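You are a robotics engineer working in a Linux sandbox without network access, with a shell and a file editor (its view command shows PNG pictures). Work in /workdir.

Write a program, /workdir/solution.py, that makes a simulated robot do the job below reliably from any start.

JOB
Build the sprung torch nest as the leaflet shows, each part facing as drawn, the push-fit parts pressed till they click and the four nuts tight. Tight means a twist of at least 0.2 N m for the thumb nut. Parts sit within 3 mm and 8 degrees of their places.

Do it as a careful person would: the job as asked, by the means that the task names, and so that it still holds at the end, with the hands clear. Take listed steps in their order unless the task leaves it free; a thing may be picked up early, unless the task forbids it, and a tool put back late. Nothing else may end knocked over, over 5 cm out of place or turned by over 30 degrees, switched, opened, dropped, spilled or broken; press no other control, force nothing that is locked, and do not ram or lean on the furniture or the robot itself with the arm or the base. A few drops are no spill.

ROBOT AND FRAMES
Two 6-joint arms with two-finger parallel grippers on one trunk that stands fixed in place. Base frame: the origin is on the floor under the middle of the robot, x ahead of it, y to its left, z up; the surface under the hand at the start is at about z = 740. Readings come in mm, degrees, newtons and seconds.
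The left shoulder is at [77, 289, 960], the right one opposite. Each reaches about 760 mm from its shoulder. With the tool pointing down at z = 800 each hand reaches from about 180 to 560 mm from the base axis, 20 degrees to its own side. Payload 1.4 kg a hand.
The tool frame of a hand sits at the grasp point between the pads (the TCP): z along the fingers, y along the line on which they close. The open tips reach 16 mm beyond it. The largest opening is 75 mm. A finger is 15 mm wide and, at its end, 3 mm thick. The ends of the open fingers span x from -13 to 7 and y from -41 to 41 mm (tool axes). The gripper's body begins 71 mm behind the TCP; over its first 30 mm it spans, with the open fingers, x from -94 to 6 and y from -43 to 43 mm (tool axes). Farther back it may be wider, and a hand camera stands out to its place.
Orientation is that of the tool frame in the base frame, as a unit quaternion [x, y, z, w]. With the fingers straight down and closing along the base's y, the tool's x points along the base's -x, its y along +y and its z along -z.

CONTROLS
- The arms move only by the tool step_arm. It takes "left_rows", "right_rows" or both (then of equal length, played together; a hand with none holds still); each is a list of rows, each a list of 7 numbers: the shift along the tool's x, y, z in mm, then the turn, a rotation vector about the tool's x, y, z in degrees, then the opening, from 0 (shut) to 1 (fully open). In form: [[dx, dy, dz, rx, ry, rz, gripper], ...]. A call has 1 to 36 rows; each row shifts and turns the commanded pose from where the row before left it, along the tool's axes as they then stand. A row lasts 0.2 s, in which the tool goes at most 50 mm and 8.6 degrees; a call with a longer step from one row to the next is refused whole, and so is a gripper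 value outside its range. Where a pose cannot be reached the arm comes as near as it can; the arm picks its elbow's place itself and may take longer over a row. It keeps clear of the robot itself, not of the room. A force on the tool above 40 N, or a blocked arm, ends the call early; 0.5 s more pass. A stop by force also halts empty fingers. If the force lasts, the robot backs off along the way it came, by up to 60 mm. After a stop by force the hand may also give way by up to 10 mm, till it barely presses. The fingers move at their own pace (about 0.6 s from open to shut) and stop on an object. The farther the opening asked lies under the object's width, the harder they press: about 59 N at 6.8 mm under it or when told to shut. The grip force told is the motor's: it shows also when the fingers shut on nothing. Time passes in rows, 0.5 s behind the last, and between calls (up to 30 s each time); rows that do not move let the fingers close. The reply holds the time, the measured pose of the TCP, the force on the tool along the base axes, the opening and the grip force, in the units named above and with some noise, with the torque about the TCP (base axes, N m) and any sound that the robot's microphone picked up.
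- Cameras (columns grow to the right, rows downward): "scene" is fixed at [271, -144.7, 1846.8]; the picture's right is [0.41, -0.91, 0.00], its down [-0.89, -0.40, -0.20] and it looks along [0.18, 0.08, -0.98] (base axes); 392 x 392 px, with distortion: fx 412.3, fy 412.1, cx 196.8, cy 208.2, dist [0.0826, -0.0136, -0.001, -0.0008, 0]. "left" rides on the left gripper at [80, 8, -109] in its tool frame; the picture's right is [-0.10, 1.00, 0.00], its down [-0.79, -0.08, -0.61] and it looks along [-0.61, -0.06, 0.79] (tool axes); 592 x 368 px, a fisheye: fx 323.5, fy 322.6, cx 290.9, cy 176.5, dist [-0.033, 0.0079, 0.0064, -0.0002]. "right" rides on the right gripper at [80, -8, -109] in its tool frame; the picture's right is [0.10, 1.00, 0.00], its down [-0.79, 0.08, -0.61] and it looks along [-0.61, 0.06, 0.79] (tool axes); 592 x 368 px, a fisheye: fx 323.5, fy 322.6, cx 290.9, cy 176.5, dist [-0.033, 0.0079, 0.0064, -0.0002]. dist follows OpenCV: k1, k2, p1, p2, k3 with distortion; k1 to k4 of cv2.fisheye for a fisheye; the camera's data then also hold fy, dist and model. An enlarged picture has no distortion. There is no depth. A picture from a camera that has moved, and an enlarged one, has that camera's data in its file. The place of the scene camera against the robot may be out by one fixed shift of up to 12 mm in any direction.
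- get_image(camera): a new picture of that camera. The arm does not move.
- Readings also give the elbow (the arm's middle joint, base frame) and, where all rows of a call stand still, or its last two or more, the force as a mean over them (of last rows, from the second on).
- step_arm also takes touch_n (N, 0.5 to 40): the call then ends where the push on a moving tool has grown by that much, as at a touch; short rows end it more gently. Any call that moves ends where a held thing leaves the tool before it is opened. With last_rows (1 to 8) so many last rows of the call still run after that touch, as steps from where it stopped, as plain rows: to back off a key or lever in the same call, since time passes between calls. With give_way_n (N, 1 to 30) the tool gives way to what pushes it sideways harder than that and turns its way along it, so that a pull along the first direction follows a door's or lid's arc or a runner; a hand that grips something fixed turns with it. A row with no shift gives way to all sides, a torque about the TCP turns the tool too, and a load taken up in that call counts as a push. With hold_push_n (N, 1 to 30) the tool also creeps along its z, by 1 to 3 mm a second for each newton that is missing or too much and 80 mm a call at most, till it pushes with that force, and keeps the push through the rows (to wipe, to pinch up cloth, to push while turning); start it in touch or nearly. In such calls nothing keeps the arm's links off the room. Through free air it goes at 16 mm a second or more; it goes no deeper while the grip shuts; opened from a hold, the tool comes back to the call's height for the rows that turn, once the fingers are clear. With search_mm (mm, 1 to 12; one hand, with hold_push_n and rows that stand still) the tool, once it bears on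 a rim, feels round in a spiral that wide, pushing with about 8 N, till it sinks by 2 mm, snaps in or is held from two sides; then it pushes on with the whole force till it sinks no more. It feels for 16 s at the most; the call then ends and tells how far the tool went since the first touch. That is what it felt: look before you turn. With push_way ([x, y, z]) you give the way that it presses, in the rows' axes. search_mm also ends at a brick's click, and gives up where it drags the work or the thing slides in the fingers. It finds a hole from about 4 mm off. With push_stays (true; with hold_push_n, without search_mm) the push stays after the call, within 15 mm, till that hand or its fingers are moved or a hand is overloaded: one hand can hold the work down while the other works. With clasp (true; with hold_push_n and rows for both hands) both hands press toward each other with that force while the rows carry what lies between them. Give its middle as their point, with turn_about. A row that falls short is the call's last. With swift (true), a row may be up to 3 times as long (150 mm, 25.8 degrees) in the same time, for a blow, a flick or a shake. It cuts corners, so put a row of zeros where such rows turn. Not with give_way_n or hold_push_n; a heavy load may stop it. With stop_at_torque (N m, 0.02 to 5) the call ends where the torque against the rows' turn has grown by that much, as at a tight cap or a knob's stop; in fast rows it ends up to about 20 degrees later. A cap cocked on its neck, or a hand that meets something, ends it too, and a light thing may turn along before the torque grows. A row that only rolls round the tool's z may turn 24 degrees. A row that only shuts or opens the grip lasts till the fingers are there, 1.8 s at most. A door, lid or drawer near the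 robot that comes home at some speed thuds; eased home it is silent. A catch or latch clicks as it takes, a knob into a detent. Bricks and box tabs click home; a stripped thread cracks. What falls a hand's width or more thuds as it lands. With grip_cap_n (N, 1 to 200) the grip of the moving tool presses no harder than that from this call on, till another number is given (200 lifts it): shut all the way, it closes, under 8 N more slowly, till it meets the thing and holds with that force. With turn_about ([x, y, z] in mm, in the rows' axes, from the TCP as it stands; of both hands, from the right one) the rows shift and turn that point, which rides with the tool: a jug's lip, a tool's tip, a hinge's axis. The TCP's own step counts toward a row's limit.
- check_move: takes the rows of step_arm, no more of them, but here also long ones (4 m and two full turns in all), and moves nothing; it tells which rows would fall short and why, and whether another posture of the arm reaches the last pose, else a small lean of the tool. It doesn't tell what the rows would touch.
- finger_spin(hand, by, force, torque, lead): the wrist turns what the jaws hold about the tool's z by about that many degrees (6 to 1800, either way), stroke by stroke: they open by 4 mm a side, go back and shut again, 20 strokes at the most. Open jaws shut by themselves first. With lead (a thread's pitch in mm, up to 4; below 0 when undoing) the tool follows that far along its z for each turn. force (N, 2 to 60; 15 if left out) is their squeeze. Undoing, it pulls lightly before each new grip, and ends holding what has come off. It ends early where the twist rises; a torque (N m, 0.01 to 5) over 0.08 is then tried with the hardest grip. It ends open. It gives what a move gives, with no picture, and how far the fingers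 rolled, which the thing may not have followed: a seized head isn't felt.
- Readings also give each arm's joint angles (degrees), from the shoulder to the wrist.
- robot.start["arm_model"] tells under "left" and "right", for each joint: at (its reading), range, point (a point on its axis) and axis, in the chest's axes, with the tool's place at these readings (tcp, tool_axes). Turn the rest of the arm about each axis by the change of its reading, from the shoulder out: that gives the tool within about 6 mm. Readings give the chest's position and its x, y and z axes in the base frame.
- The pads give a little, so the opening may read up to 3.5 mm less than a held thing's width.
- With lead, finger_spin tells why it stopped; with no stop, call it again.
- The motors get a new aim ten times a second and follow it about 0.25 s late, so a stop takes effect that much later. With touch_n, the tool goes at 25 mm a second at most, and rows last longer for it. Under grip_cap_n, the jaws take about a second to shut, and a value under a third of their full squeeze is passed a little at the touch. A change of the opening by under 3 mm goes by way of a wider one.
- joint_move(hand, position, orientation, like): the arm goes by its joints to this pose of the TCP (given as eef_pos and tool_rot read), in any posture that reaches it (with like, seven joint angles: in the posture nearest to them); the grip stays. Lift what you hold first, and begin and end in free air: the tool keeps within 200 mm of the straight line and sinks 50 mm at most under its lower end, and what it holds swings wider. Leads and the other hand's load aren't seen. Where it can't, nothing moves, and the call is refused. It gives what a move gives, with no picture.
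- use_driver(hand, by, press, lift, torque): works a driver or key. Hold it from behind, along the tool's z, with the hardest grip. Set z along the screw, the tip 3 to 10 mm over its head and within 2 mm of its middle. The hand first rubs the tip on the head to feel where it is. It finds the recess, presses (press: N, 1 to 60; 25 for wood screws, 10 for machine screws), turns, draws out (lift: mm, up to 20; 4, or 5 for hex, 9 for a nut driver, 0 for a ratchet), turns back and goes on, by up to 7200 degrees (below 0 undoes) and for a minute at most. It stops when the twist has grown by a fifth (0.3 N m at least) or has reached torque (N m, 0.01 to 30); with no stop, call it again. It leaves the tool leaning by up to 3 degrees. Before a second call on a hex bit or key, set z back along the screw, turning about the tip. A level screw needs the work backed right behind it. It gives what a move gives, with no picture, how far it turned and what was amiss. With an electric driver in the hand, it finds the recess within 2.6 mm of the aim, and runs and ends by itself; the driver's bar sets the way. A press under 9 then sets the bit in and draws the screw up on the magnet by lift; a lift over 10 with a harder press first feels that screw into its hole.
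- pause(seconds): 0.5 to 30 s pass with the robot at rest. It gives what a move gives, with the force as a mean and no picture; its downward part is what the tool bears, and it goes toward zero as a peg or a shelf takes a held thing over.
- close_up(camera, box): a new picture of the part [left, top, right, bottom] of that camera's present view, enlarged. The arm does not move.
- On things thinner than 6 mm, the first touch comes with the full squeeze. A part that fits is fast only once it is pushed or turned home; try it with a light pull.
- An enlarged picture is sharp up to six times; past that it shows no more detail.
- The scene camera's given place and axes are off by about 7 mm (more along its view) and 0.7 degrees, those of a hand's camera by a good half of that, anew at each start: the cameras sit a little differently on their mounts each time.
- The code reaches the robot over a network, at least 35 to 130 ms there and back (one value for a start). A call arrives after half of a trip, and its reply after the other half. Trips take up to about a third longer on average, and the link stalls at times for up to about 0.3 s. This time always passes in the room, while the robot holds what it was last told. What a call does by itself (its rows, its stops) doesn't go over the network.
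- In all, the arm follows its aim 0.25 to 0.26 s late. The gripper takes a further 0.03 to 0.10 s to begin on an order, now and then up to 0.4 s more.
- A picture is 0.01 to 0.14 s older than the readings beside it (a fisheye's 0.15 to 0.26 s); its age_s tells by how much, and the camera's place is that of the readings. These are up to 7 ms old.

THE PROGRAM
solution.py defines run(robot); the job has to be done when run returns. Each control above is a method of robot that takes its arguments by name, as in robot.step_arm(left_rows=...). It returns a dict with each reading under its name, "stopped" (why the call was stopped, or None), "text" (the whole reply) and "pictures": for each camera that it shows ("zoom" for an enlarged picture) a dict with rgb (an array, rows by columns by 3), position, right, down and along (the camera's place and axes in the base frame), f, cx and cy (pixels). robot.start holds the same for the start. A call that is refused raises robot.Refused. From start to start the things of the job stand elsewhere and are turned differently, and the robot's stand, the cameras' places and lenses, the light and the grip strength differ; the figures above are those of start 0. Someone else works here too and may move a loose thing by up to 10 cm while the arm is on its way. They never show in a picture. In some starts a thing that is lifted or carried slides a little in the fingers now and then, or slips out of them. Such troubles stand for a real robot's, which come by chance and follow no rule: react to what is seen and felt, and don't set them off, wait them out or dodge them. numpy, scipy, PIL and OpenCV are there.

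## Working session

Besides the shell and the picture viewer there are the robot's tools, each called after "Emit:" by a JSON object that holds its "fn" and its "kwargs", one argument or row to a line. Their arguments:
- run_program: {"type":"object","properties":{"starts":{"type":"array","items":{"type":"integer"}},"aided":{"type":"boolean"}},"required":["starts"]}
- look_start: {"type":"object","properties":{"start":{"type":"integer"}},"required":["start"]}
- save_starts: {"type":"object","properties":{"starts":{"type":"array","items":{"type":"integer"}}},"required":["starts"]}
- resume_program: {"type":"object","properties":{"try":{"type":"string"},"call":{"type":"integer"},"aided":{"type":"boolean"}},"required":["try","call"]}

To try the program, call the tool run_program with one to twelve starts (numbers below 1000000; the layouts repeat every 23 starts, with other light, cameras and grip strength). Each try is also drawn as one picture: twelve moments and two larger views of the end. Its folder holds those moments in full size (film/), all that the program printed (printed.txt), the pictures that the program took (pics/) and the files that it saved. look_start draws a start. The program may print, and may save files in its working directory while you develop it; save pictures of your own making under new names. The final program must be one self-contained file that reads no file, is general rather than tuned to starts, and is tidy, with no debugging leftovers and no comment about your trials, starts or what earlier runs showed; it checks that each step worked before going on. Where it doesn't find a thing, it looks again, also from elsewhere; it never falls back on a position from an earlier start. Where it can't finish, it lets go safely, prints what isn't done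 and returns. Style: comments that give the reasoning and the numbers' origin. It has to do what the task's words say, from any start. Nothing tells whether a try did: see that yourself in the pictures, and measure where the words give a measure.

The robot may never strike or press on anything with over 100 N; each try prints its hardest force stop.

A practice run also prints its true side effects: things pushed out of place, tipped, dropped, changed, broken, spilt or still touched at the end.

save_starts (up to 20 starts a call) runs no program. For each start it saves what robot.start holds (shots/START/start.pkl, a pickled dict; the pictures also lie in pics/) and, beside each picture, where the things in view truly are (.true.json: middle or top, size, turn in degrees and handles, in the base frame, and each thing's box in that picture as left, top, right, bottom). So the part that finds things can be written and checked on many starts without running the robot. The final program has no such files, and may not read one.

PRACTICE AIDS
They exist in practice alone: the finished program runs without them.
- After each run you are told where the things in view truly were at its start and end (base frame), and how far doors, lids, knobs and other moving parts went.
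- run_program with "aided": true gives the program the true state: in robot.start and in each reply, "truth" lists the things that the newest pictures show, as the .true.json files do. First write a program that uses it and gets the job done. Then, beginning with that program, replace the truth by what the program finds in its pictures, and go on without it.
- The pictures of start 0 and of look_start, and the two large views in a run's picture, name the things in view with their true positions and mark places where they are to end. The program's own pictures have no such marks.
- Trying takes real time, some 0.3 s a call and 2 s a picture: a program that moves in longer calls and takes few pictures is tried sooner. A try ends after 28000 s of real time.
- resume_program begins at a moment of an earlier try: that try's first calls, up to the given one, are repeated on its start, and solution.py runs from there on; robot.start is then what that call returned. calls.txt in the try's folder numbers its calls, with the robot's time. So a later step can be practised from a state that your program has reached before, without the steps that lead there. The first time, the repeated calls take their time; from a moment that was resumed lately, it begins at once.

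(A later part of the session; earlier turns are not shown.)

```bash
cd /workdir; cat src/10_geom.py src/20_shape.py src/25_parts.py
```

```text
import itertools
import math

import cv2
import numpy as np
from scipy.spatial import ConvexHull
from scipy.spatial.transform import Rotation

cv2.setNumThreads(1)

TABLE = 740.0                       # height of the bench, from the task
UP = np.array([0.0, 0.0, 1.0])


# ---------------------------------------------------------------- poses (4 x 4, mm)

def turn(v):
    """Rotation matrix of a rotation vector in radians."""
    return cv2.Rodrigues(np.asarray(v, float))[0]


def unturn(R):
    """Rotation vector in radians of a rotation matrix."""
    return Rotation.from_matrix(R[:3, :3]).as_rotvec()


def pose(p=(0, 0, 0), R=None, yaw=0.0):
    T = np.eye(4)
    T[:3, :3] = turn(UP * math.radians(yaw)) if R is None else R
    T[:3, 3] = p
    return T


def inv(T):
    return pose(-T[:3, :3].T @ T[:3, 3], T[:3, :3].T)


def apply(T, P):
    return np.asarray(P, float) @ T[:3, :3].T + T[:3, 3]


def nudge(x):
    """Pose of six numbers: a shift, then a rotation vector."""
    return pose(x[:3], turn(x[3:]))


def six(T):
    return np.r_[T[:3, 3], unturn(T)]


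def shifted(T, d):
    return pose(T[:3, 3] + d, T[:3, :3])


def yaw_of(T):
    return math.degrees(math.atan2(T[1, 0], T[0, 0]))


def lean_of(T):
    return math.degrees(math.acos(np.clip(T[2, 2], -1, 1)))


def wrap(a, period=360.0):
    return (a + period / 2) % period - period / 2


def unit(v):
    return v / np.maximum(np.linalg.norm(v, axis=-1, keepdims=True), 1e-9)


def norm(v):
    return float(np.linalg.norm(v))


def attitude(heading, tilt):
    """Tool axes with the closing line level: the camera looks toward heading, and the
    fingers swing from straight down by tilt toward that heading (degrees)."""
    return turn(UP * math.radians(heading)) @ turn([0, -math.radians(tilt), 0]) @ np.diag([-1.0, 1, -1])
# ---------------------------------------------------------------- shapes

class Shape:
    """A rigid thing as convex solids, which hide and obstruct, and the edges that a picture shows.
    An edge's tone says whether its inner side is brighter (1), darker (-1) or either (0)."""
    STEP = 0.4                      # mm between edge points, one pixel of a hand camera at the fingers

    def __init__(self):
        self.solids, self.skins, self.sides = [], [], []    # planes and surface points of each solid; flanks
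        self.edges = np.zeros((0, 11))          # point, direction, inward, tone, weight
        self.prisms = []                        # x, y, half length, half width, rounding, top

    def hull(self, points):
        points = np.array(points, float)
        self.solids.append(np.unique(np.round(ConvexHull(points).equations, 5), axis=0))
        if len(points) <= 8:                    # a fisheye bends long edges, so corners alone won't do
            points = np.vstack([np.linspace(a, b, 7) for a, b in itertools.combinations(points, 2)])
        self.skins.append(points)
        return self

    def block(self, x0, x1, y0, y1, z0, z1):
        self.prisms.append(((x0 + x1) / 2, (y0 + y1) / 2, (x1 - x0) / 2, (y1 - y0) / 2, 0, z1))
        return self.hull(list(itertools.product((x0, x1), (y0, y1), (z0, z1))))

    def drum(self, r, z0, z1, x=0.0, y=0.0, weight=1.0):
        a = np.arange(16) * math.pi / 8
        if weight:
            self.sides.append((x, y, r, z0, z1, weight))
        self.prisms.append((x, y, 0, 0, r, z1))
        return self.hull([(x + r * c, y + r * s, z) for c, s in zip(np.cos(a), np.sin(a)) for z in (z0, z1)])

    def sleeve(self, inner, outer, top, weight=1.0):
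        """A hollow drum, made of twelve staves."""
        for a in np.arange(12) * math.pi / 6:
            self.hull([(r * math.cos(b), r * math.sin(b), z) for r in (inner + 0.8, outer)
                       for b in (a - 0.01, a + 0.54) for z in (0, top)])
        self.sides.append((0, 0, outer, 0, top, weight))
        self.prisms.append((0, 0, 0, 0, outer, top))
        return self

    def _add(self, P, D, N, tone, weight):
        rest = np.tile([tone, weight], (len(P), 1))
        self.edges = np.vstack([self.edges, np.c_[P, np.broadcast_to(D, P.shape), np.broadcast_to(N, P.shape), rest]])
        return self

    def line(self, a, b, inward=(0, 0, 0), tone=0, weight=1.0, trim=1.0):
        a, b = np.array(a, float), np.array(b, float)
        s = np.arange(trim, norm(b - a) - trim, self.STEP)[:, None]
        return self._add(a + s * unit(b - a), unit(b - a), inward, tone, weight)

    def loop(self, xy, z, tone=0, weight=1.0, trim=1.0, inward=None):
        """A level outline through corners given anticlockwise."""
        for a, b in zip(xy, xy[1:] + xy[:1]):
            self.line((*a, z), (*b, z), inward or unit(np.array([a[1] - b[1], b[0] - a[0], 0.0])), tone, weight, trim)
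        return self

    def circle(self, r, z, x=0.0, y=0.0, tone=0, weight=1.0):
        a = np.linspace(0, 2 * math.pi, int(2 * math.pi * r / self.STEP), endpoint=False)
        out = np.c_[np.cos(a), np.sin(a), 0 * a]
        return self._add([x, y, z] + r * out, np.cross(UP, out), -out, tone, weight)

    def roller(self, r, x, z, y0, y1, weight=1.0):
        """A drum that lies along y, with the rims of both its ends."""
        a = np.linspace(0, 2 * math.pi, 64, endpoint=False)
        out = np.c_[np.cos(a), 0 * a, np.sin(a)]
        for y in (y0, y1):
            self._add([x, y, z] + r * out, np.cross([0, 1, 0], out), -out, 0, weight)
        self.prisms.append((x, (y0 + y1) / 2, r, (y1 - y0) / 2, 0, z + r))
        return self.hull(np.vstack([[x, y, z] + r * out[::4] for y in (y0, y1)]))

    def casing(self, hx, hy, top):
        """A box with all its edges; highlights blur those of its top."""
        self.block(-hx, hx, -hy, hy, 0, top).loop(rect(hx, hy), top, trim=1.5, weight=0.6)
        for x, y in rect(hx, hy):
            self.line((x, y, 0), (x, y, top), trim=1.5)
        return self.loop(rect(hx, hy), 0, trim=1.5)

    def outline(self, eye):
        """All edges as seen from eye: the fixed ones and the flanks of the drums."""
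        rows = [self.edges]
        for x, y, r, z0, z1, weight in self.sides:
            d = math.hypot(eye[0] - x, eye[1] - y)
            if d > 1.2 * r:
                z = np.arange(z0 + 0.8, z1 - 0.8, self.STEP)
                for side in (-1, 1):
                    a = math.atan2(eye[1] - y, eye[0] - x) + side * math.acos(r / d)
                    c, s = math.cos(a), math.sin(a)
                    flank = np.tile([x + r * c, y + r * s, 0, 0, 0, 1, -c, -s, 0, 0, weight], (len(z), 1))
                    flank[:, 2] = z
                    rows.append(flank)
        return np.vstack(rows)

    def hides(self, eye, P, grow=-0.25):
        """Which points lie behind this shape, made larger by grow, as seen from eye."""
        out = np.zeros(len(P), bool)
        for planes in self.solids:
            start = planes[:, :3] @ eye + planes[:, 3] - grow
            rate = (P - eye) @ planes[:, :3].T
            t = -start / np.where(np.abs(rate) < 1e-9, 1e-9, rate)
            enter = np.where(rate < 0, t, 0).max(1)
            leave = np.where(rate >= 0, t, 1).min(1)
            out |= enter < np.minimum(leave, 1)
        return out


def rect(hx, hy, x=0.0, y=0.0):
    return [(x - hx, y - hy), (x + hx, y - hy), (x + hx, y + hy), (x - hx, y + hy)]


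def gripper_shape(width):
    """The hand in the tool frame, as the hand cameras show it. A finger has a straight edge at
    x = 7 and a sloping back, and thickens from 2.5 mm at its tip to 24 mm at its root."""
    g = Shape()
    for s in (-1, 1):
        def at(x, thick, z):
            return x, s * (width / 2 + thick), z

        def level(z, back, thick):
            return [at(x, t, z) for x in (7, back) for t in (0, thick)]
        g.hull(level(16, -6.5, 2.5) + level(-12, -29.5, 7.3))
        g.hull(level(-12, -29.5, 7.3) + level(-48, -60, 22.2) + level(-64, -92, 24))
        g.line(at(7, 2.5, 15), at(7, 7.3, -12), (0, -s, 0), -1).line(at(7, 7.3, -12), at(7, 22.2, -48), (0, -s, 0), -1)
        g.line(at(-7, 0, 15), at(-48.6, 1.9, -35), (1, 0, 0), -1)
        g.line(at(7, 0.5, 16), at(-6, 0, 16), (0, 0, -1), -1, 3, trim=0.5)
        g.line(at(7, 1.2, -5), at(7, 4.2, -55), weight=0.3)
    half = max(46, width / 2 + 24)
    return g.block(-94, 7, -half, half, -100, -58)


def hand_points(width):
    """Points on the hand's outside in the tool frame, to keep it off things."""
    P = []
    for z in np.r_[16:-12:-4, -12:-65:-6.5]:
        back = np.interp(z, (-64, -48, -12, 16), (-92, -60, -29.5, -6.5))
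        thick = np.interp(z, (-64, -48, -12, 16), (24, 22.2, 7.3, 2.5))
        P += [(x, s * (width / 2 + t), z) for x in np.linspace(7, back, 3 + int(-back / 12)) for s in (-1, 1) for t in (0, thick)]
    across = np.linspace(-1, 1, 13) * max(46, width / 2 + 24)
    P += [(x, y, -58) for x in np.linspace(-94, 7, 9) for y in across]
    P += [(x, y, z) for x in (-94, 7) for y in across for z in (-72, -86, -100)]
    P += [(x, y, -109) for x in range(10, 70, 8) for y in (-14, 0, 14)]                 # the camera's bracket
    P += [(80 + x, y, z - 109) for x in (-12, 0, 12) for y in (-20, -7, 7, 20) for z in (-18, -4, 8)]
    P += [(50 * math.cos(a) - 44, 50 * math.sin(a), z) for a in np.arange(12) * math.pi / 6 for z in range(-120, -290, -32)]
    return np.array(P, np.float32)
# ---------------------------------------------------------------- the kit

# Sizes in mm, measured on enlarged pictures of the parts. A part's frame lies in the middle of its
# underside, with the nest's axes: x to the right as seen from the front label, y to the back.
DECK, POST_TOP, PIN_TOP, POCKET_TOP = 17.7, 78.0, 29.7, 24.65
POSTS, PINS = rect(86, 34), [(-52, 0), (52, 0)]
SPRING_LENGTH, PLATE_THICKNESS = 30.0, 8.0


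def socket(s, hx, hy, floor, top):
    """Adds a bright oblong wall that stands on a dark floor."""
    s.block(-hx, hx, -hy, hy, floor, top).loop(rect(hx, hy), top, weight=1.5)
    for x, y in rect(hx, hy):
        s.line((x, y, floor), (x, y, top))
    return s.loop(rect(hx, hy), floor, tone=1, inward=(0, 0, 1))


def base_shape():
    outline = rect(109.7, 51.7)             # 220 by 104 with rounded edges, on feet
    s = Shape().block(-109.7, 109.7, -51.7, 51.7, 1.7, DECK - 0.4).loop(outline, DECK - 0.4, trim=3)
    s.loop(outline, 1.7, tone=-1, inward=(0, 0, 1), trim=3, weight=0.5)
    for x, y in outline:
        s.line((x, y, 1.7), (x, y, DECK), trim=2, weight=0.5)
    for x, y in POSTS:                      # the thread begins at 59.5
        s.drum(4, DECK, 60, x, y).drum(3.85, 60, POST_TOP - 2.5, x, y, weight=0.5).circle(2.96, POST_TOP, x, y, weight=3)
        s.circle(4, DECK, x, y).circle(3.9, 59.5, x, y, weight=2)
    for x, y in PINS:
        s.drum(3, DECK, PIN_TOP - 1.2, x, y).circle(2.2, PIN_TOP, x, y).circle(3, DECK, x, y)
    return socket(s, 17.27, 10.32, DECK, POCKET_TOP)


def plate_shape():
    t = PLATE_THICKNESS
    s = Shape().block(-100, -22, -48, 48, 0, t).block(22, 100, -48, 48, 0, t).block(-22, 22, -26, 26, 0, t)
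    half = [(-100, -48), (-22, -48), (-22, -26), (22, -26), (22, -48), (100, -48)]
    rim = half + [(-x, -y) for x, y in half]
    s.loop(rim, t, trim=3, weight=0.7).loop(rim, 0, trim=3, weight=0.5)
    for x, y in POSTS:
        s.circle(6.3, t, x, y, weight=0.5)
    for x, r, top in ((-52, 16.64, 21), (52, 22.45, 15.05)):
        s.drum(r, t, top - 1.6, x).circle(r - 0.8, top, x, tone=1).circle(r, t, x, tone=1)
    return socket(s, 16.8, 23.35, t, 13.95)


def switch_shape():
    s = Shape().casing(14, 7, 18).roller(3.12, 11, 26, -3, 3, weight=2)
    return s.block(-14, 9, -2.5, 2.5, 21.5, 22.6).loop(rect(11.5, 2.5, -2.5), 22.6)


def sensor_shape():
    return Shape().casing(13, 19.5, 18).roller(5, 0, 11, -28.6, -19.5).circle(1.8, 18.3, -9.2, -15)


def buffer_shape():
    return Shape().drum(9, 0.6, 23.8).circle(8, 25, weight=0.7).circle(9, 1).circle(3.2, 25, weight=2)


def spring_shape():
    s = Shape().drum(9.5, 0, SPRING_LENGTH, weight=0.3).circle(9.5, 0.3)
    return s.circle(9.45, SPRING_LENGTH).circle(4.8, SPRING_LENGTH, weight=2)


def bush_shape():
    s = Shape().drum(11, 6, 15).drum(6, 0, 6, weight=0.5)
    return s.circle(10.7, 15.2).circle(11, 6).circle(4.35, 15.5)


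def nut_shape():
    s = Shape().drum(13, 4.6, 14.7).drum(8, 0, 4.6, weight=0.3)
    return s.circle(12.4, 15).circle(13, 4.6, weight=0.5).circle(4.35, 15, weight=2)


def ring_shape():
    return Shape().sleeve(22.3, 26, 20).circle(26, 20).circle(26, 0).circle(23, 20).circle(22.3, 0)


def tube_shape():
    return Shape().sleeve(16.7, 19.9, 113, weight=0.5).circle(19.9, 113).circle(19.9, 0).circle(16.7, 113)


TILTS = np.array([-10, 0, 10, 18, 25, 30, 35, 40, 45, 50, 55, 60, 70, 80])
HEADINGS = np.arange(0, 360, 10)
PINCH = np.array([2.0, 0, 13])          # this point of the tool lies on a held part's axis


def grasp(low, heading, tilt):
    """The tool's pose in a part's frame, with the lowest corner of a fingertip at the height low."""
    R = attitude(heading, tilt)
    drop = -((np.array([[7, 0, 16], [-6.5, 0, 16]]) - PINCH) @ R.T)[:, 2].min()
    return pose(UP * (low + drop) - R @ PINCH, R)


class Kind:
    """A sort of part.
    hue: its colour's direction from the bench's in degrees (see likeness), None for white.
    spots, level: where the leaflet puts it, on the base or on the plate.
    depth: how far above that level it first meets its post or socket.
    width: between the pads; one number for a round part, else two, for a grasp across its x and its y.
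    low: how far the fingertips stay above its underside, to clear the socket's rim.
    faced: whether the leaflet says which way it faces."""

    def __init__(self, name, shape, hue, spots, level, depth, width, low, faced=False, clicks=False, on_plate=False):
        self.name, self.shape, self.hue, self.depth, self.low = name, shape, hue, depth, low
        self.faced, self.clicks, self.on_plate = faced, clicks, on_plate
        self.seats = [pose((x, y, level)) for x, y in spots]
        self.round = np.isscalar(width)
        self.widths = np.array([width if self.round else np.nan if h % 90 else width[int(h % 180 == 0)] for h in HEADINGS], float)
        self.grasps = np.array([[grasp(low, h, t) for h in HEADINGS] for t in TILTS])
        skin = np.vstack(shape.skins)
        self.radius, self.height = np.hypot(skin[:, 0], skin[:, 1]).max(), skin[:, 2].max()


BASE = base_shape()
MIDDLE, RESTING = [(0, 0)], DECK + SPRING_LENGTH
SWITCH = Kind("limit switch", switch_shape(), -155, MIDDLE, DECK, POCKET_TOP - DECK, (28, 14), 9.5, faced=True, clicks=True)
BUFFER = Kind("stop buffer", buffer_shape(), -50, PINS, DECK, PIN_TOP - DECK, 18, 8, clicks=True)
RED = Kind("red spring", spring_shape(), 0, [p for p in POSTS if p[0] < 0], DECK, POST_TOP - DECK, 19, 10)
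BLUE = Kind("blue spring", spring_shape(), 115, [p for p in POSTS if p[0] > 0], DECK, POST_TOP - DECK, 19, 10)
PLATE = Kind("plate", plate_shape(), None, MIDDLE, RESTING, POST_TOP - RESTING, (33.4, 47), 8.3, faced=True)
BUSH = Kind("guide bush", bush_shape(), None, POSTS, RESTING + 2, POST_TOP - RESTING - 2, 22, 8.5, clicks=True)
NUT = Kind("thumb nut", nut_shape(), -73, POSTS, POST_TOP - 2, 2, 26, 4.5)
SENSOR = Kind("sensor", sensor_shape(), -83, MIDDLE, PLATE_THICKNESS, 6, (26, 48.1), 9, faced=True, clicks=True, on_plate=True)
SENSOR.grasps[:, HEADINGS % 180 == 0, 1, 3] -= 4.55        # lengthwise, one pad bears on the connector's end
RING = Kind("ring", ring_shape(), 174, [(52, 0)], PLATE_THICKNESS, 7, 52, 8, clicks=True, on_plate=True)
TUBE = Kind("tube", tube_shape(), None, [(-52, 0)], PLATE_THICKNESS, 13, 39.8, 80, faced=True, clicks=True, on_plate=True)
LEAFLET = [SWITCH, BUFFER, RED, BLUE, PLATE, BUSH, NUT, SENSOR, RING, TUBE]      # the order of its steps
```

```bash
cd /workdir; cat src/80_work.py
```

```text
# ---------------------------------------------------------------- picking and fitting

class Job:
    def __init__(self, robot):
        self.robot, self.belief = robot, Belief()
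        self.arms = [Arm(robot, side, self.belief) for side in ("left", "right")]
        self.bench = Bench(self.arms, self.belief)
        self.eyes = Eyes(robot, self.arms, self.bench, self.go)
        self.held = self.grip = None
        self.plate = None

    def go(self, arm, goal, opening=None):
        """Takes one hand to goal over the things on the bench, once the other is out of the way."""
        for other in self.arms:
            if other is not arm and norm(other.tool()[:3, 3] - parking(other.side)[:3, 3]) > 40:
                other.glide(self.bench.route(other, parking(other.side), other.opening))
        opening = arm.opening if opening is None else opening
        path = self.bench.route(arm, goal, arm.width if self.held else max(opening, arm.width), self.held, self.grip)
        arm.glide(path, opening)

    def pick(self, thing, seat, host):
        """Looks at a thing from the grasp that the plan gives, till plan and picture agree, and lifts it."""
        kind, bench = thing.kind, self.bench
        for _ in range(4):
            leg = bench.plan(thing, seat, host)
            arm = leg.arm
            opening = min(arm.FULL, leg.width + 2 * bench.PLAY_OPEN + kind.radius * math.sin(math.radians(abs(leg.skew))) * (kind is not PLATE))
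            log('leg', kind.name, arm.side, 'last' if leg.last else leg.end[:2, 3], describe(arm, thing.T @ leg.grasp), describe(arm, (bench.frame(host) if leg.last else np.eye(4)) @ leg.end @ leg.grasp))  #D
            goal = thing.T @ pose(yaw=leg.skew) @ leg.grasp
            back = goal[:3, 0] * [1, 1, 0]
            hover = shifted(goal, UP * (bench.HOVER + (0 if thing.looked_at else 8)) + 8 * unit(back))
            if arm.miss(hover) > 16:
                self.go(arm, hover, min(arm.FULL, opening + 14))
            before, known = thing.T, thing.looked_at
            if not self.eyes.locate(arm, thing):
                raise Missing(f"the {kind.name} is not where it was seen")
            if norm(thing.T[:3, 3] - before[:3, 3]) < 10 and (known or not kind.faced):
                break
        goal = thing.T @ pose(yaw=leg.skew) @ leg.grasp
        arm.glide(arm.line(shifted(goal, UP * 12 + 7 * unit(back)), 8), opening)
        arm.glide(arm.line(goal, 3))
        log('  at grasp', mmdeg(inv(goal) @ arm.tool()), (arm.tool() - goal)[:3, 3])  #D
        if arm.miss(goal) > 2.2:
            arm.glide(arm.line(shifted(goal, UP * 4 + 5 * unit(back)), 4))
            arm.glide(arm.line(goal, 1.5))
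            log('  at grasp', mmdeg(inv(goal) @ arm.tool()), (arm.tool() - goal)[:3, 3])  #D
        arm.set_opening(0)
        log('  width', arm.width, leg.width)  #D
        if abs(arm.width + 1.5 - leg.width) > 3.5:
            raise Trouble(f"the fingers did not close on the {kind.name}")
        self.held, self.grip = thing, inv(arm.tool()) @ thing.T @ pose(yaw=leg.skew)
        self.grip[1, 3] = inv(leg.grasp)[1, 3]          # the pads have centred it
        return leg

    def release(self, arm, host, T):
        thing, self.held = self.held, None
        thing.host, thing.T = host, T
        arm.ease()
        arm.set_opening(min(arm.FULL, arm.width + 1.5 + 2 * self.bench.PLAY_RELEASE))

    def put_down(self, leg):
        arm, thing = leg.arm, self.held
        self.go(arm, shifted(leg.end @ inv(self.grip), UP * 14))
        self.grip = self.eyes.in_hand(arm, thing, self.grip)
        if self.grip is None:
            raise Slipped(f"the {thing.kind.name} is not between the fingers")
        goal = leg.end @ inv(self.grip)
        arm.follow(arm.line(shifted(goal, -UP * 4), 3), force=-3 * UP)
        T = arm.tool() @ self.grip
        log('  put down', mmdeg(inv(leg.end) @ T))  #D
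        self.release(arm, None, pose(T[:3, 3], yaw=yaw_of(T)))

    def fit(self, leg, seat, host):
        arm, thing, kind = leg.arm, self.held, self.held.kind
        spot = apply(seat, [(0, 0, kind.depth), (0, 0, max(0, kind.depth - 20))])

        def tool_at(height):
            return self.bench.frame(host) @ shifted(leg.end, UP * height) @ inv(self.grip)

        def offset():
            return inv(leg.end) @ inv(self.bench.frame(host)) @ arm.tool() @ self.grip

        def look(touching):
            self.grip = self.eyes.sight(arm, host, spot, thing, self.grip, touching)
            off = offset()
            log('  seen', mmdeg(off), 'clear', round(off[2, 3] - kind.depth, 1), arm.sounds)  #D
            return norm(off[:2, 3]), off[2, 3] - kind.depth, math.degrees(norm(unturn(off)))

        def point():
            return (arm.tool() @ self.grip)[:3, 3]

        self.go(arm, tool_at(kind.depth + 12))
        arm.sounds.clear()
        touching, pecks = False, 0
        for _ in range(14):
            aside, clear, askew = look(touching)
            if touching and aside < 3 and clear < -2.5:
                break
            if aside > 7 or askew > 2.2 or clear > 16 or clear < -2.5:
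                if clear < 4:
                    arm.glide(arm.line(shifted(arm.tool(), UP * (7 - clear)), 3))
                arm.glide(arm.line(tool_at(kind.depth + 8), 2))
                touching = False
            elif touching and aside < 1.2 and pecks > 0:        # caught in the chamfer
                log('  harder')  #D
                arm.follow(arm.line(tool_at(kind.depth - 5), 1.5), force=-7 * UP)
                pecks = -pecks
            else:
                log('  peck')  #D
                arm.peck(point(), (tool_at(kind.depth) @ self.grip)[:3, 3], (3, 2, 4)[pecks % 3], 4)
                touching, pecks = True, abs(pecks) + 1
        else:
            raise Trouble(f"the {kind.name} does not go on")
        if not arm.sounds:
            arm.follow(arm.line(tool_at(-1), 4 if kind.depth > 20 else 2), force=-3 * UP)
            log('  down', mmdeg(offset()), arm.reply[arm.side + '_wrist_force'], arm.sounds)  #D
        for force in (7, 11, 15, 19, 23) if kind.clicks else ():
            if arm.sounds or not arm.press(point(), force):
                break
            log('  pressed', force, mmdeg(offset()), arm.reply[arm.side + '_wrist_force'], arm.sounds)  #D
        arm.ease()
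        look(True)
        log('  SEATED', kind.name, mmdeg(offset()), arm.sounds)  #D
        self.release(arm, host, seat.copy())
        arm.glide(arm.line(shifted(arm.tool(), UP * (kind.depth + 10)), 12))

    def install(self, kind, seat):
        host = self.plate if kind.on_plate else "base"
        for _ in range(6):
            target = (self.bench.frame(host) @ seat)[:3, 3]
            thing = min(self.bench.loose(kind), key=lambda t: norm(t.T[:3, 3] - target))
            try:
                leg = self.pick(thing, seat, host)
            except Missing:
                self.eyes.survey_again()
                continue
            if leg.last:
                self.fit(leg, seat, host)
                if kind is PLATE:
                    self.plate = thing
                return
            self.put_down(leg)
```

```bash
cd /workdir; cat src/30_view.py src/40_kin.py
```

```text
# ---------------------------------------------------------------- pictures and pose fitting

class View:
    """One picture with its lens. Points are in the camera's frame: x right, y down, z along."""
    BARE = 323.5                    # focal length of a hand camera's own picture, from the task

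    def __init__(self, pic):
        self.focal = np.array([pic["f"], pic.get("fy", pic["f"])])
        self.centre = np.array([pic["cx"], pic["cy"]])
        self.model, self.dist = pic.get("model"), pic.get("dist")
        self.given = pose(pic["position"], Rotation.from_matrix(np.c_[pic["right"], pic["down"], pic["along"]]).as_matrix())
        self.rgb = cv2.GaussianBlur(pic["rgb"].astype(np.float32), (0, 0), 0.7)
        self.size = np.array(self.rgb.shape[1::-1])
        # Brightness and two colour differences. Colour counts for more, as shadows leave it alone.
        mix = np.array([[0.3, 0.5, 0.2], [1.2, -1.2, 0], [0, -1.2, 1.2]], np.float32)
        self.tint = cv2.transform(self.rgb, mix)

    def pixel(self, Y):
        if self.model == "fisheye":
            r = np.maximum(np.hypot(Y[..., 0], Y[..., 1]), 1e-9)
            a = np.arctan2(r, Y[..., 2])
            xy = Y[..., :2] * (a * np.polyval([*self.dist[::-1], 1], a * a) / r)[..., None]
        else:
            xy = Y[..., :2] / np.maximum(Y[..., 2:], 1e-3)
            if self.dist is not None:
                k1, k2, p1, p2, k3 = self.dist
                x, y, r2 = xy[..., 0], xy[..., 1], (xy ** 2).sum(-1)
                s = np.polyval([k3, k2, k1, 1], np.minimum(r2, 2))
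                xy = np.stack([x * s + 2 * p1 * x * y + p2 * (r2 + 2 * x * x),
                               y * s + p1 * (r2 + 2 * y * y) + 2 * p2 * x * y], -1)
        return xy * self.focal + self.centre

    def ray(self, u):
        """Unit rays of pixels: the lens law undone by iteration."""
        want = (np.asarray(u, float) - self.centre) / self.focal
        xy = want.copy()
        for _ in range(8):
            if self.model == "fisheye":
                a = np.linalg.norm(xy, axis=-1, keepdims=True)
                Y = np.concatenate([xy * np.sinc(a / math.pi), np.cos(a)], -1)
            else:
                Y = np.concatenate([xy, np.ones_like(xy[..., :1])], -1)
            xy = xy + want - (self.pixel(Y) - self.centre) / self.focal
        return unit(Y)

    def inside(self, u, margin=2):
        return ((u >= margin) & (u <= self.size - 1 - margin)).all(-1)

    @staticmethod
    def sample(image, u):
        flat = u.reshape(-1, 2).astype(np.float32)
        rows = np.vstack([flat, np.zeros((-len(flat) % 512, 2), np.float32)]).reshape(-1, 512, 2)
        out = cv2.remap(image, rows, None, cv2.INTER_LINEAR, borderMode=cv2.BORDER_REPLICATE)
        return out.reshape(-1, *image.shape[2:])[:len(flat)].reshape(*u.shape[:-1], *image.shape[2:])

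    def silhouette(self, shape, T, grow=0):
        """The pixels that a shape at pose T covers, made wider by grow pixels."""
        mask = np.zeros(self.rgb.shape[:2], np.uint8)
        for skin in shape.skins:
            Y = apply(T, skin)
            Y = Y[unit(Y)[:, 2] > 0.05]
            if len(Y) > 2:
                cv2.fillConvexPoly(mask, cv2.convexHull(np.round(self.pixel(Y)).astype(np.int32)), 1)
        return cv2.dilate(mask, np.ones((2 * grow + 1,) * 2, np.uint8)) > 0

    def trace(self, shape, T, cover=(), most=500):
        """The visible edge points of a shape at pose T: points, pixels, inward normals, tones, weights.
        cover lists the (shape, pose) of things that may stand in front; they get 1.5 mm of margin."""
        eye = inv(T)[:3, 3]
        E = shape.outline(eye)
        Y = apply(T, E[:, :3])
        keep = (Y[:, 2] > 20) & self.inside(self.pixel(Y), 3)
        E = E[keep][::max(1, keep.sum() // (2 * most))]
        E = E[~shape.hides(eye, E[:, :3])]
        for other, To in cover:
            E = E[~other.hides(inv(To)[:3, 3], apply(inv(To) @ T, E[:, :3]), 1.5)]
        u = self.pixel(apply(T, E[:, :3]))
        along = self.pixel(apply(T, E[:, :3] + 0.1 * E[:, 3:6])) - u
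        n = unit(along)[:, ::-1] * [1, -1]
        n *= np.where(((self.pixel(apply(T, E[:, :3] + 0.1 * E[:, 6:9])) - u) * n).sum(1) < 0, -1, 1)[:, None]
        # An edge seen end on crowds its points together: they count by the length that shows.
        length = np.linalg.norm(along, axis=1)
        weight = E[:, 10] * np.minimum(1, length / max(np.median(length), 1e-9)) if len(E) else length
        return E[:, :3], u, n, E[:, 9], weight

    def contrast(self, u, n, tone, steps):
        """Strength of an edge at each of these steps along each normal, in grey levels a pixel."""
        at = u[:, None] + steps[:, None] * n[:, None]
        slope = (self.sample(self.tint, at + 0.75 * n[:, None]) - self.sample(self.tint, at - 0.75 * n[:, None])) / 1.5
        return np.linalg.norm(slope, axis=-1) * (slope[..., 0] * tone[:, None] >= 0)


class Fit:
    """A fitted pose in the camera's frame, the share of the edges that were found where it puts
    them, and the information matrix of a nudge in the shape's own frame."""

    def __init__(self, T, share=0.0, info=None):
        self.T, self.share, self.info = T, share, np.zeros((6, 6)) if info is None else info


def refine(views, shape, T, slack, cover=(), reach=4.0, prior=None):
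    """Moves a shape till its edges lie on those of the pictures, all from one camera place.
    slack: expected error of the prior pose, three mm and three degrees in the shape's frame.
    reach: how far from the edges T may be, in pixels of the bare camera."""
    prior = T if prior is None else prior
    hold = np.diag(1 / np.r_[slack[:3], np.radians(slack[3:])] ** 2)
    fit = Fit(T)
    for far in [reach * k for k in (1, 0.7, 0.45, 0.3, 0.2) if reach * k > 1] + [1.0, 0.7, 0.7]:
        rows = []
        for view in views:
            P, u, n, tone, weight = view.trace(shape, T, cover)
            if len(P) < 8:
                continue
            zoom = view.focal[0] / View.BARE
            span = max(2.0, far * zoom)
            steps = np.arange(-span - 0.5, span + 0.6, 0.5)
            g = view.contrast(u, n, tone, steps)
            # The strongest peak wins, with a leaning to near ones; a parabola gives its exact place.
            peak = (g[:, 1:-1] >= g[:, :-2]) & (g[:, 1:-1] > g[:, 2:])
            vote = np.sqrt(g[:, 1:-1]) * peak * np.exp(-0.7 * (steps[1:-1] / span) ** 2)
            k, i = vote.argmax(1) + 1, np.arange(len(g))
            lo, mid, hi = g[i, k - 1], g[i, k], g[i, k + 1]
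            s = steps[k] + 0.25 * (lo - hi) / np.minimum(lo - 2 * mid + hi, -1e-6)
            seen = np.clip((mid - 1.5) / 4, 0, 1) * (vote.max(1) > 0)      # grain reaches about 1.5
            Y = apply(T, P)
            pull = np.stack([((view.pixel(Y + 0.01 * T[:3, a]) - u) * n).sum(1) / 0.01 for a in range(3)], 1)
            # Points of one picture err together, so a whole picture counts as some 40 of them.
            sigma = 0.25 + 0.09 * zoom
            rows.append((np.c_[pull, np.cross(P, pull)] / sigma, s * (seen > 0) / sigma, seen, weight,
                         weight * min(1, 40 / weight.sum()), np.full(len(s), max(1.2, 0.3 * span / sigma))))
        if not rows:
            return Fit(T)
        A, r, seen, weight, count, scale = (np.concatenate(c) for c in zip(*rows))
        off, x = six(inv(prior) @ T), np.zeros(6)
        for _ in range(4):
            w = count * seen / (1 + ((r - A @ x) / scale) ** 2) ** 2
            info = A.T @ (A * w[:, None])
            x = np.linalg.solve(info + hold, A.T @ (w * r) - hold @ off)
        T = T @ nudge(x)
        fit = Fit(T, float((weight * np.minimum(1, 2 * seen) * (np.abs(r - A @ x) < 2.2)).sum() / weight.sum()), info)
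    return fit


def slide(view, shape, T, span, cover=(), best=1, scored=False, steps=28):
    """Finds a shape up to span pixels from where T puts it: its outline is slid over the picture.
    Gives the best few poses, each T swung about the camera."""
    _, u, n, tone, weight = view.trace(shape, T, cover, 5 * steps)
    if len(u) < 8:
        return [(T, 0.0) if scored else T]
    step = max(1.0, span / steps)
    soft = cv2.GaussianBlur(view.tint, (0, 0), 0.6 * step)
    grid = np.arange(-span, span + 0.1, step)
    d = np.stack(np.meshgrid(grid, grid), -1)
    at = u + d[:, :, None]
    slope = view.sample(soft, at + step * n) - view.sample(soft, at - step * n)
    g = np.linalg.norm(slope, axis=-1) * (slope[..., 0] * tone >= 0)
    score = ((g / (g + 15)) * view.inside(at) * weight).sum(-1).astype(np.float32)
    tops = np.argwhere(score >= cv2.dilate(score, np.ones((5, 5))))
    tops = sorted(tops, key=lambda k: -score[tuple(k)])[:best]
    mid = view.ray(u.mean(0))
    poses = [pose(R=turn(np.cross(mid, view.ray(u.mean(0) + d[tuple(k)])))) @ T for k in tops]
    return [(S, score[tuple(k)] / weight.sum()) for S, k in zip(poses, tops)] if scored else poses
# ---------------------------------------------------------------- arm geometry

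def spin(axis, a):
    """Rotation matrices about one coordinate axis for an array of angles."""
    i, j = (axis + 1) % 3, (axis + 2) % 3
    R = np.zeros(np.shape(a) + (3, 3))
    R[..., axis, axis] = 1
    R[..., i, i] = R[..., j, j] = np.cos(a)
    R[..., j, i] = np.sin(a)
    R[..., i, j] = -R[..., j, i]
    return R


class Links:
    """An arm in closed form, with its lengths taken from the robot's own arm model. The joints are
    swivel, shoulder, elbow (0 when straight), wrist pitch, wrist yaw and roll, in radians."""
    # The stated ranges (the bent forearm moves two of them by 14 degrees) less 4 degrees for friction.
    # The swivel stays over the bench; the elbow is neither straight nor folded against the trunk.
    LOW = np.radians([-75, -60, 10, -70, -84, -114])
    HIGH = np.radians([75, 110, 135, 98, 84, 114])

    def __init__(self, model, chest):
        P = np.array(model["point"])[[0, 1, 3, 4, 5, 6]] + chest
        A = unit(np.array(model["axis"])[[0, 1, 3, 4, 5, 6]])
        self.foot = np.r_[P[0, :2], P[1, 2]]
        wrist = P[5] + A[5] * ((P[4] - P[5]) @ A[5])        # where the last two axes cross

        def across(v):
            return norm(v - A[1] * (v @ A[1]))
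        self.lengths = np.array([across(P[1] - self.foot), across(P[2] - P[1]), across(P[3] - P[2]), across(wrist - P[3])])
        self.tcp = np.array(model["tool_axes"]) @ (np.array(model["tcp"]) + chest - wrist)

    def chain(self, q):
        """The tool's pose and its Jacobian (mm and radians a radian, base axes)."""
        swivel = spin(2, q[0])
        slopes = np.r_[math.pi / 2, np.cumsum(q[1:4])]
        P = self.foot + np.cumsum(self.lengths[:, None] * np.c_[np.sin(slopes), np.zeros(4), np.cos(slopes)], 0) @ swivel.T
        pitched = swivel @ spin(1, slopes[3])
        R = pitched @ spin(0, q[4]) @ spin(2, q[5])
        p = P[3] + R @ self.tcp
        axes = np.array([UP, *[swivel[:, 1]] * 3, pitched[:, 0], R[:, 2]])
        return pose(p, R), np.vstack([np.cross(axes, p - np.array([self.foot, *P, P[3]])).T, axes.T])

    def solve(self, T):
        """Joints for an array of poses; out of reach, the elbow comes out negative."""
        W = T[..., :3, 3] - T[..., :3, :3] @ self.tcp - self.foot
        swivel = np.arctan2(W[..., 1], W[..., 0])
        Q = spin(2, -swivel) @ T[..., :3, :3]
        slope = np.arctan2(Q[..., 0, 2], Q[..., 2, 2]) % (2 * math.pi)
        l0, l1, l2, l3 = self.lengths
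        r, z = np.hypot(W[..., 0], W[..., 1]) - l0 - l3 * np.sin(slope), W[..., 2] - l3 * np.cos(slope)
        bend = (r * r + z * z - l1 * l1 - l2 * l2) / (2 * l1 * l2)
        elbow = np.arccos(np.clip(bend, -1, 1))
        shoulder = np.arctan2(r, z) - np.arctan2(l2 * np.sin(elbow), l1 + l2 * np.cos(elbow))
        return np.stack([swivel, shoulder, np.where(bend > 1, 1 - bend, elbow), slope - shoulder - elbow,
                         -np.arcsin(np.clip(Q[..., 1, 2], -1, 1)), np.arctan2(Q[..., 1, 0], Q[..., 1, 1])], -1)

    @classmethod
    def room(cls, q):
        """Degrees left to the nearest joint limit."""
        return np.degrees(np.minimum(q - cls.LOW, cls.HIGH - q).min(-1))


class Belief:
    """A Kalman filter for where the hands truly are. Each arm has 24 unknowns: joint offsets, sag
    of the three pitch joints, a shift of the whole arm, the camera's seat, and a remainder that
    holds only near the present posture. The last three unknowns are the nest base's place."""
    OFFSET, SAG, SHIFT, SEAT, REST = slice(0, 6), slice(6, 9), slice(9, 12), slice(12, 18), slice(18, 24)
    SPREAD = np.r_[np.radians([0.5, 0.7, 0.7, 3, 2, 2, 0.5, 0.5, 0.5]), [12] * 3,
                   [5] * 3, np.radians([0.3] * 3), [1.0] * 3, np.radians([0.2] * 3)]
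    LOOSE = np.array([60.0, 60.0, 0.3])        # how little is known of a base that is newly found

    def __init__(self):
        self.x = np.zeros(51)
        self.P = np.diag(np.r_[self.SPREAD, self.SPREAD, self.LOOSE] ** 2)

    def base(self, x=None):
        x = self.x if x is None else x
        return pose((x[48], x[49], TABLE), yaw=math.degrees(x[50]))

    def put_base(self, B, spread):
        self.x[48:] = B[0, 3], B[1, 3], math.radians(yaw_of(B))
        self.P[48:], self.P[:, 48:] = 0, 0
        self.P[48:, 48:] = np.diag(np.square(spread))

    def loosen(self, mm, degrees):
        """The base may have been pushed by about so much."""
        self.P[48:, 48:] += np.diag([mm, mm, math.radians(degrees)]) ** 2

    def fade(self, arm, angle):
        """The remainder is forgotten as the joints travel; 0.6 rad is about a hand's width of travel.
        Even the least move stirs the play in the gears."""
        i = np.arange(18, 24) + arm.first
        keep = 0.85 * math.exp(-angle / 0.6)
        self.x[i] *= keep
        self.P[i] *= keep
        self.P[:, i] *= keep
        self.P[i, i] += (1 - keep ** 2) * self.SPREAD[self.REST] ** 2

    def learn(self, predict, fit, gate=40.0):
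        """Takes in a fit whose pose predict(x) should give. False if it is too unlikely."""
        x = self.x.copy()
        noise = np.linalg.inv(fit.info + np.eye(6) * 1e-4) + np.diag([0.1] * 3 + [5e-4] * 3) ** 2
        for _ in range(3):
            r = six(inv(fit.T) @ predict(x))
            H = np.stack([(six(inv(fit.T) @ predict(x + 1e-5 * e)) - r) / 1e-5 for e in np.eye(51)], 1)
            miss = -r - H @ (self.x - x)
            S = H @ self.P @ H.T + noise
            K = np.linalg.solve(S, H @ self.P).T
            x = self.x + K @ miss
            if np.abs(r[:3]).max() < 3:
                break
        self.surprise = float(miss @ np.linalg.solve(S, miss))
        if self.surprise > gate:
            return False
        self.x, self.P = x, self.P - K @ S @ K.T
        return True


class Limb:
    """An arm's geometry with the errors that the belief holds for it."""

    def __init__(self, side, start, belief):
        self.side, self.belief, self.first = side, belief, 0 if side == "left" else 24
        self.links = Links(start["arm_model"][side], np.array(start["chest position"]))
        self.seat = inv(self.read_pose(start)) @ View(start["pictures"][side]).given
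        self.q = self.links.solve(self.read_pose(start))

    def read_pose(self, reply):
        return pose(reply[self.side + "_eef_pos"], Rotation.from_quat(reply[self.side + "_tool_rot"]).as_matrix())

    def errors(self, x=None):
        return (self.belief.x if x is None else x)[self.first:self.first + 24]

    @staticmethod
    def slant(q, e):
        """Joint errors at q: the offsets, and sag by how level the link behind each joint lies."""
        d = np.broadcast_to(e[Belief.OFFSET], q.shape).copy()
        d[..., 1:4] += e[Belief.SAG] * np.sin(np.cumsum(q[..., 1:4], -1))
        return d

    def tool(self, q=None, x=None):
        """The tool's true pose at these joint readings."""
        q, e = self.q if q is None else q, self.errors(x)
        return shifted(self.links.chain(q + self.slant(q, e))[0], e[Belief.SHIFT]) @ nudge(e[Belief.REST])

    def mount(self, x=None):
        return self.seat @ nudge(self.errors(x)[Belief.SEAT])

    def camera(self, x=None):
        return self.tool(x=x) @ self.mount(x)

    def joints(self, T):
        """The joint readings that put the tool truly at T (an array of poses)."""
        e = self.errors()
        T = T @ inv(nudge(e[Belief.REST]))
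        T[..., :3, 3] -= e[Belief.SHIFT]
        q = self.links.solve(T)
        return q - self.slant(q - self.slant(q, e), e)
```

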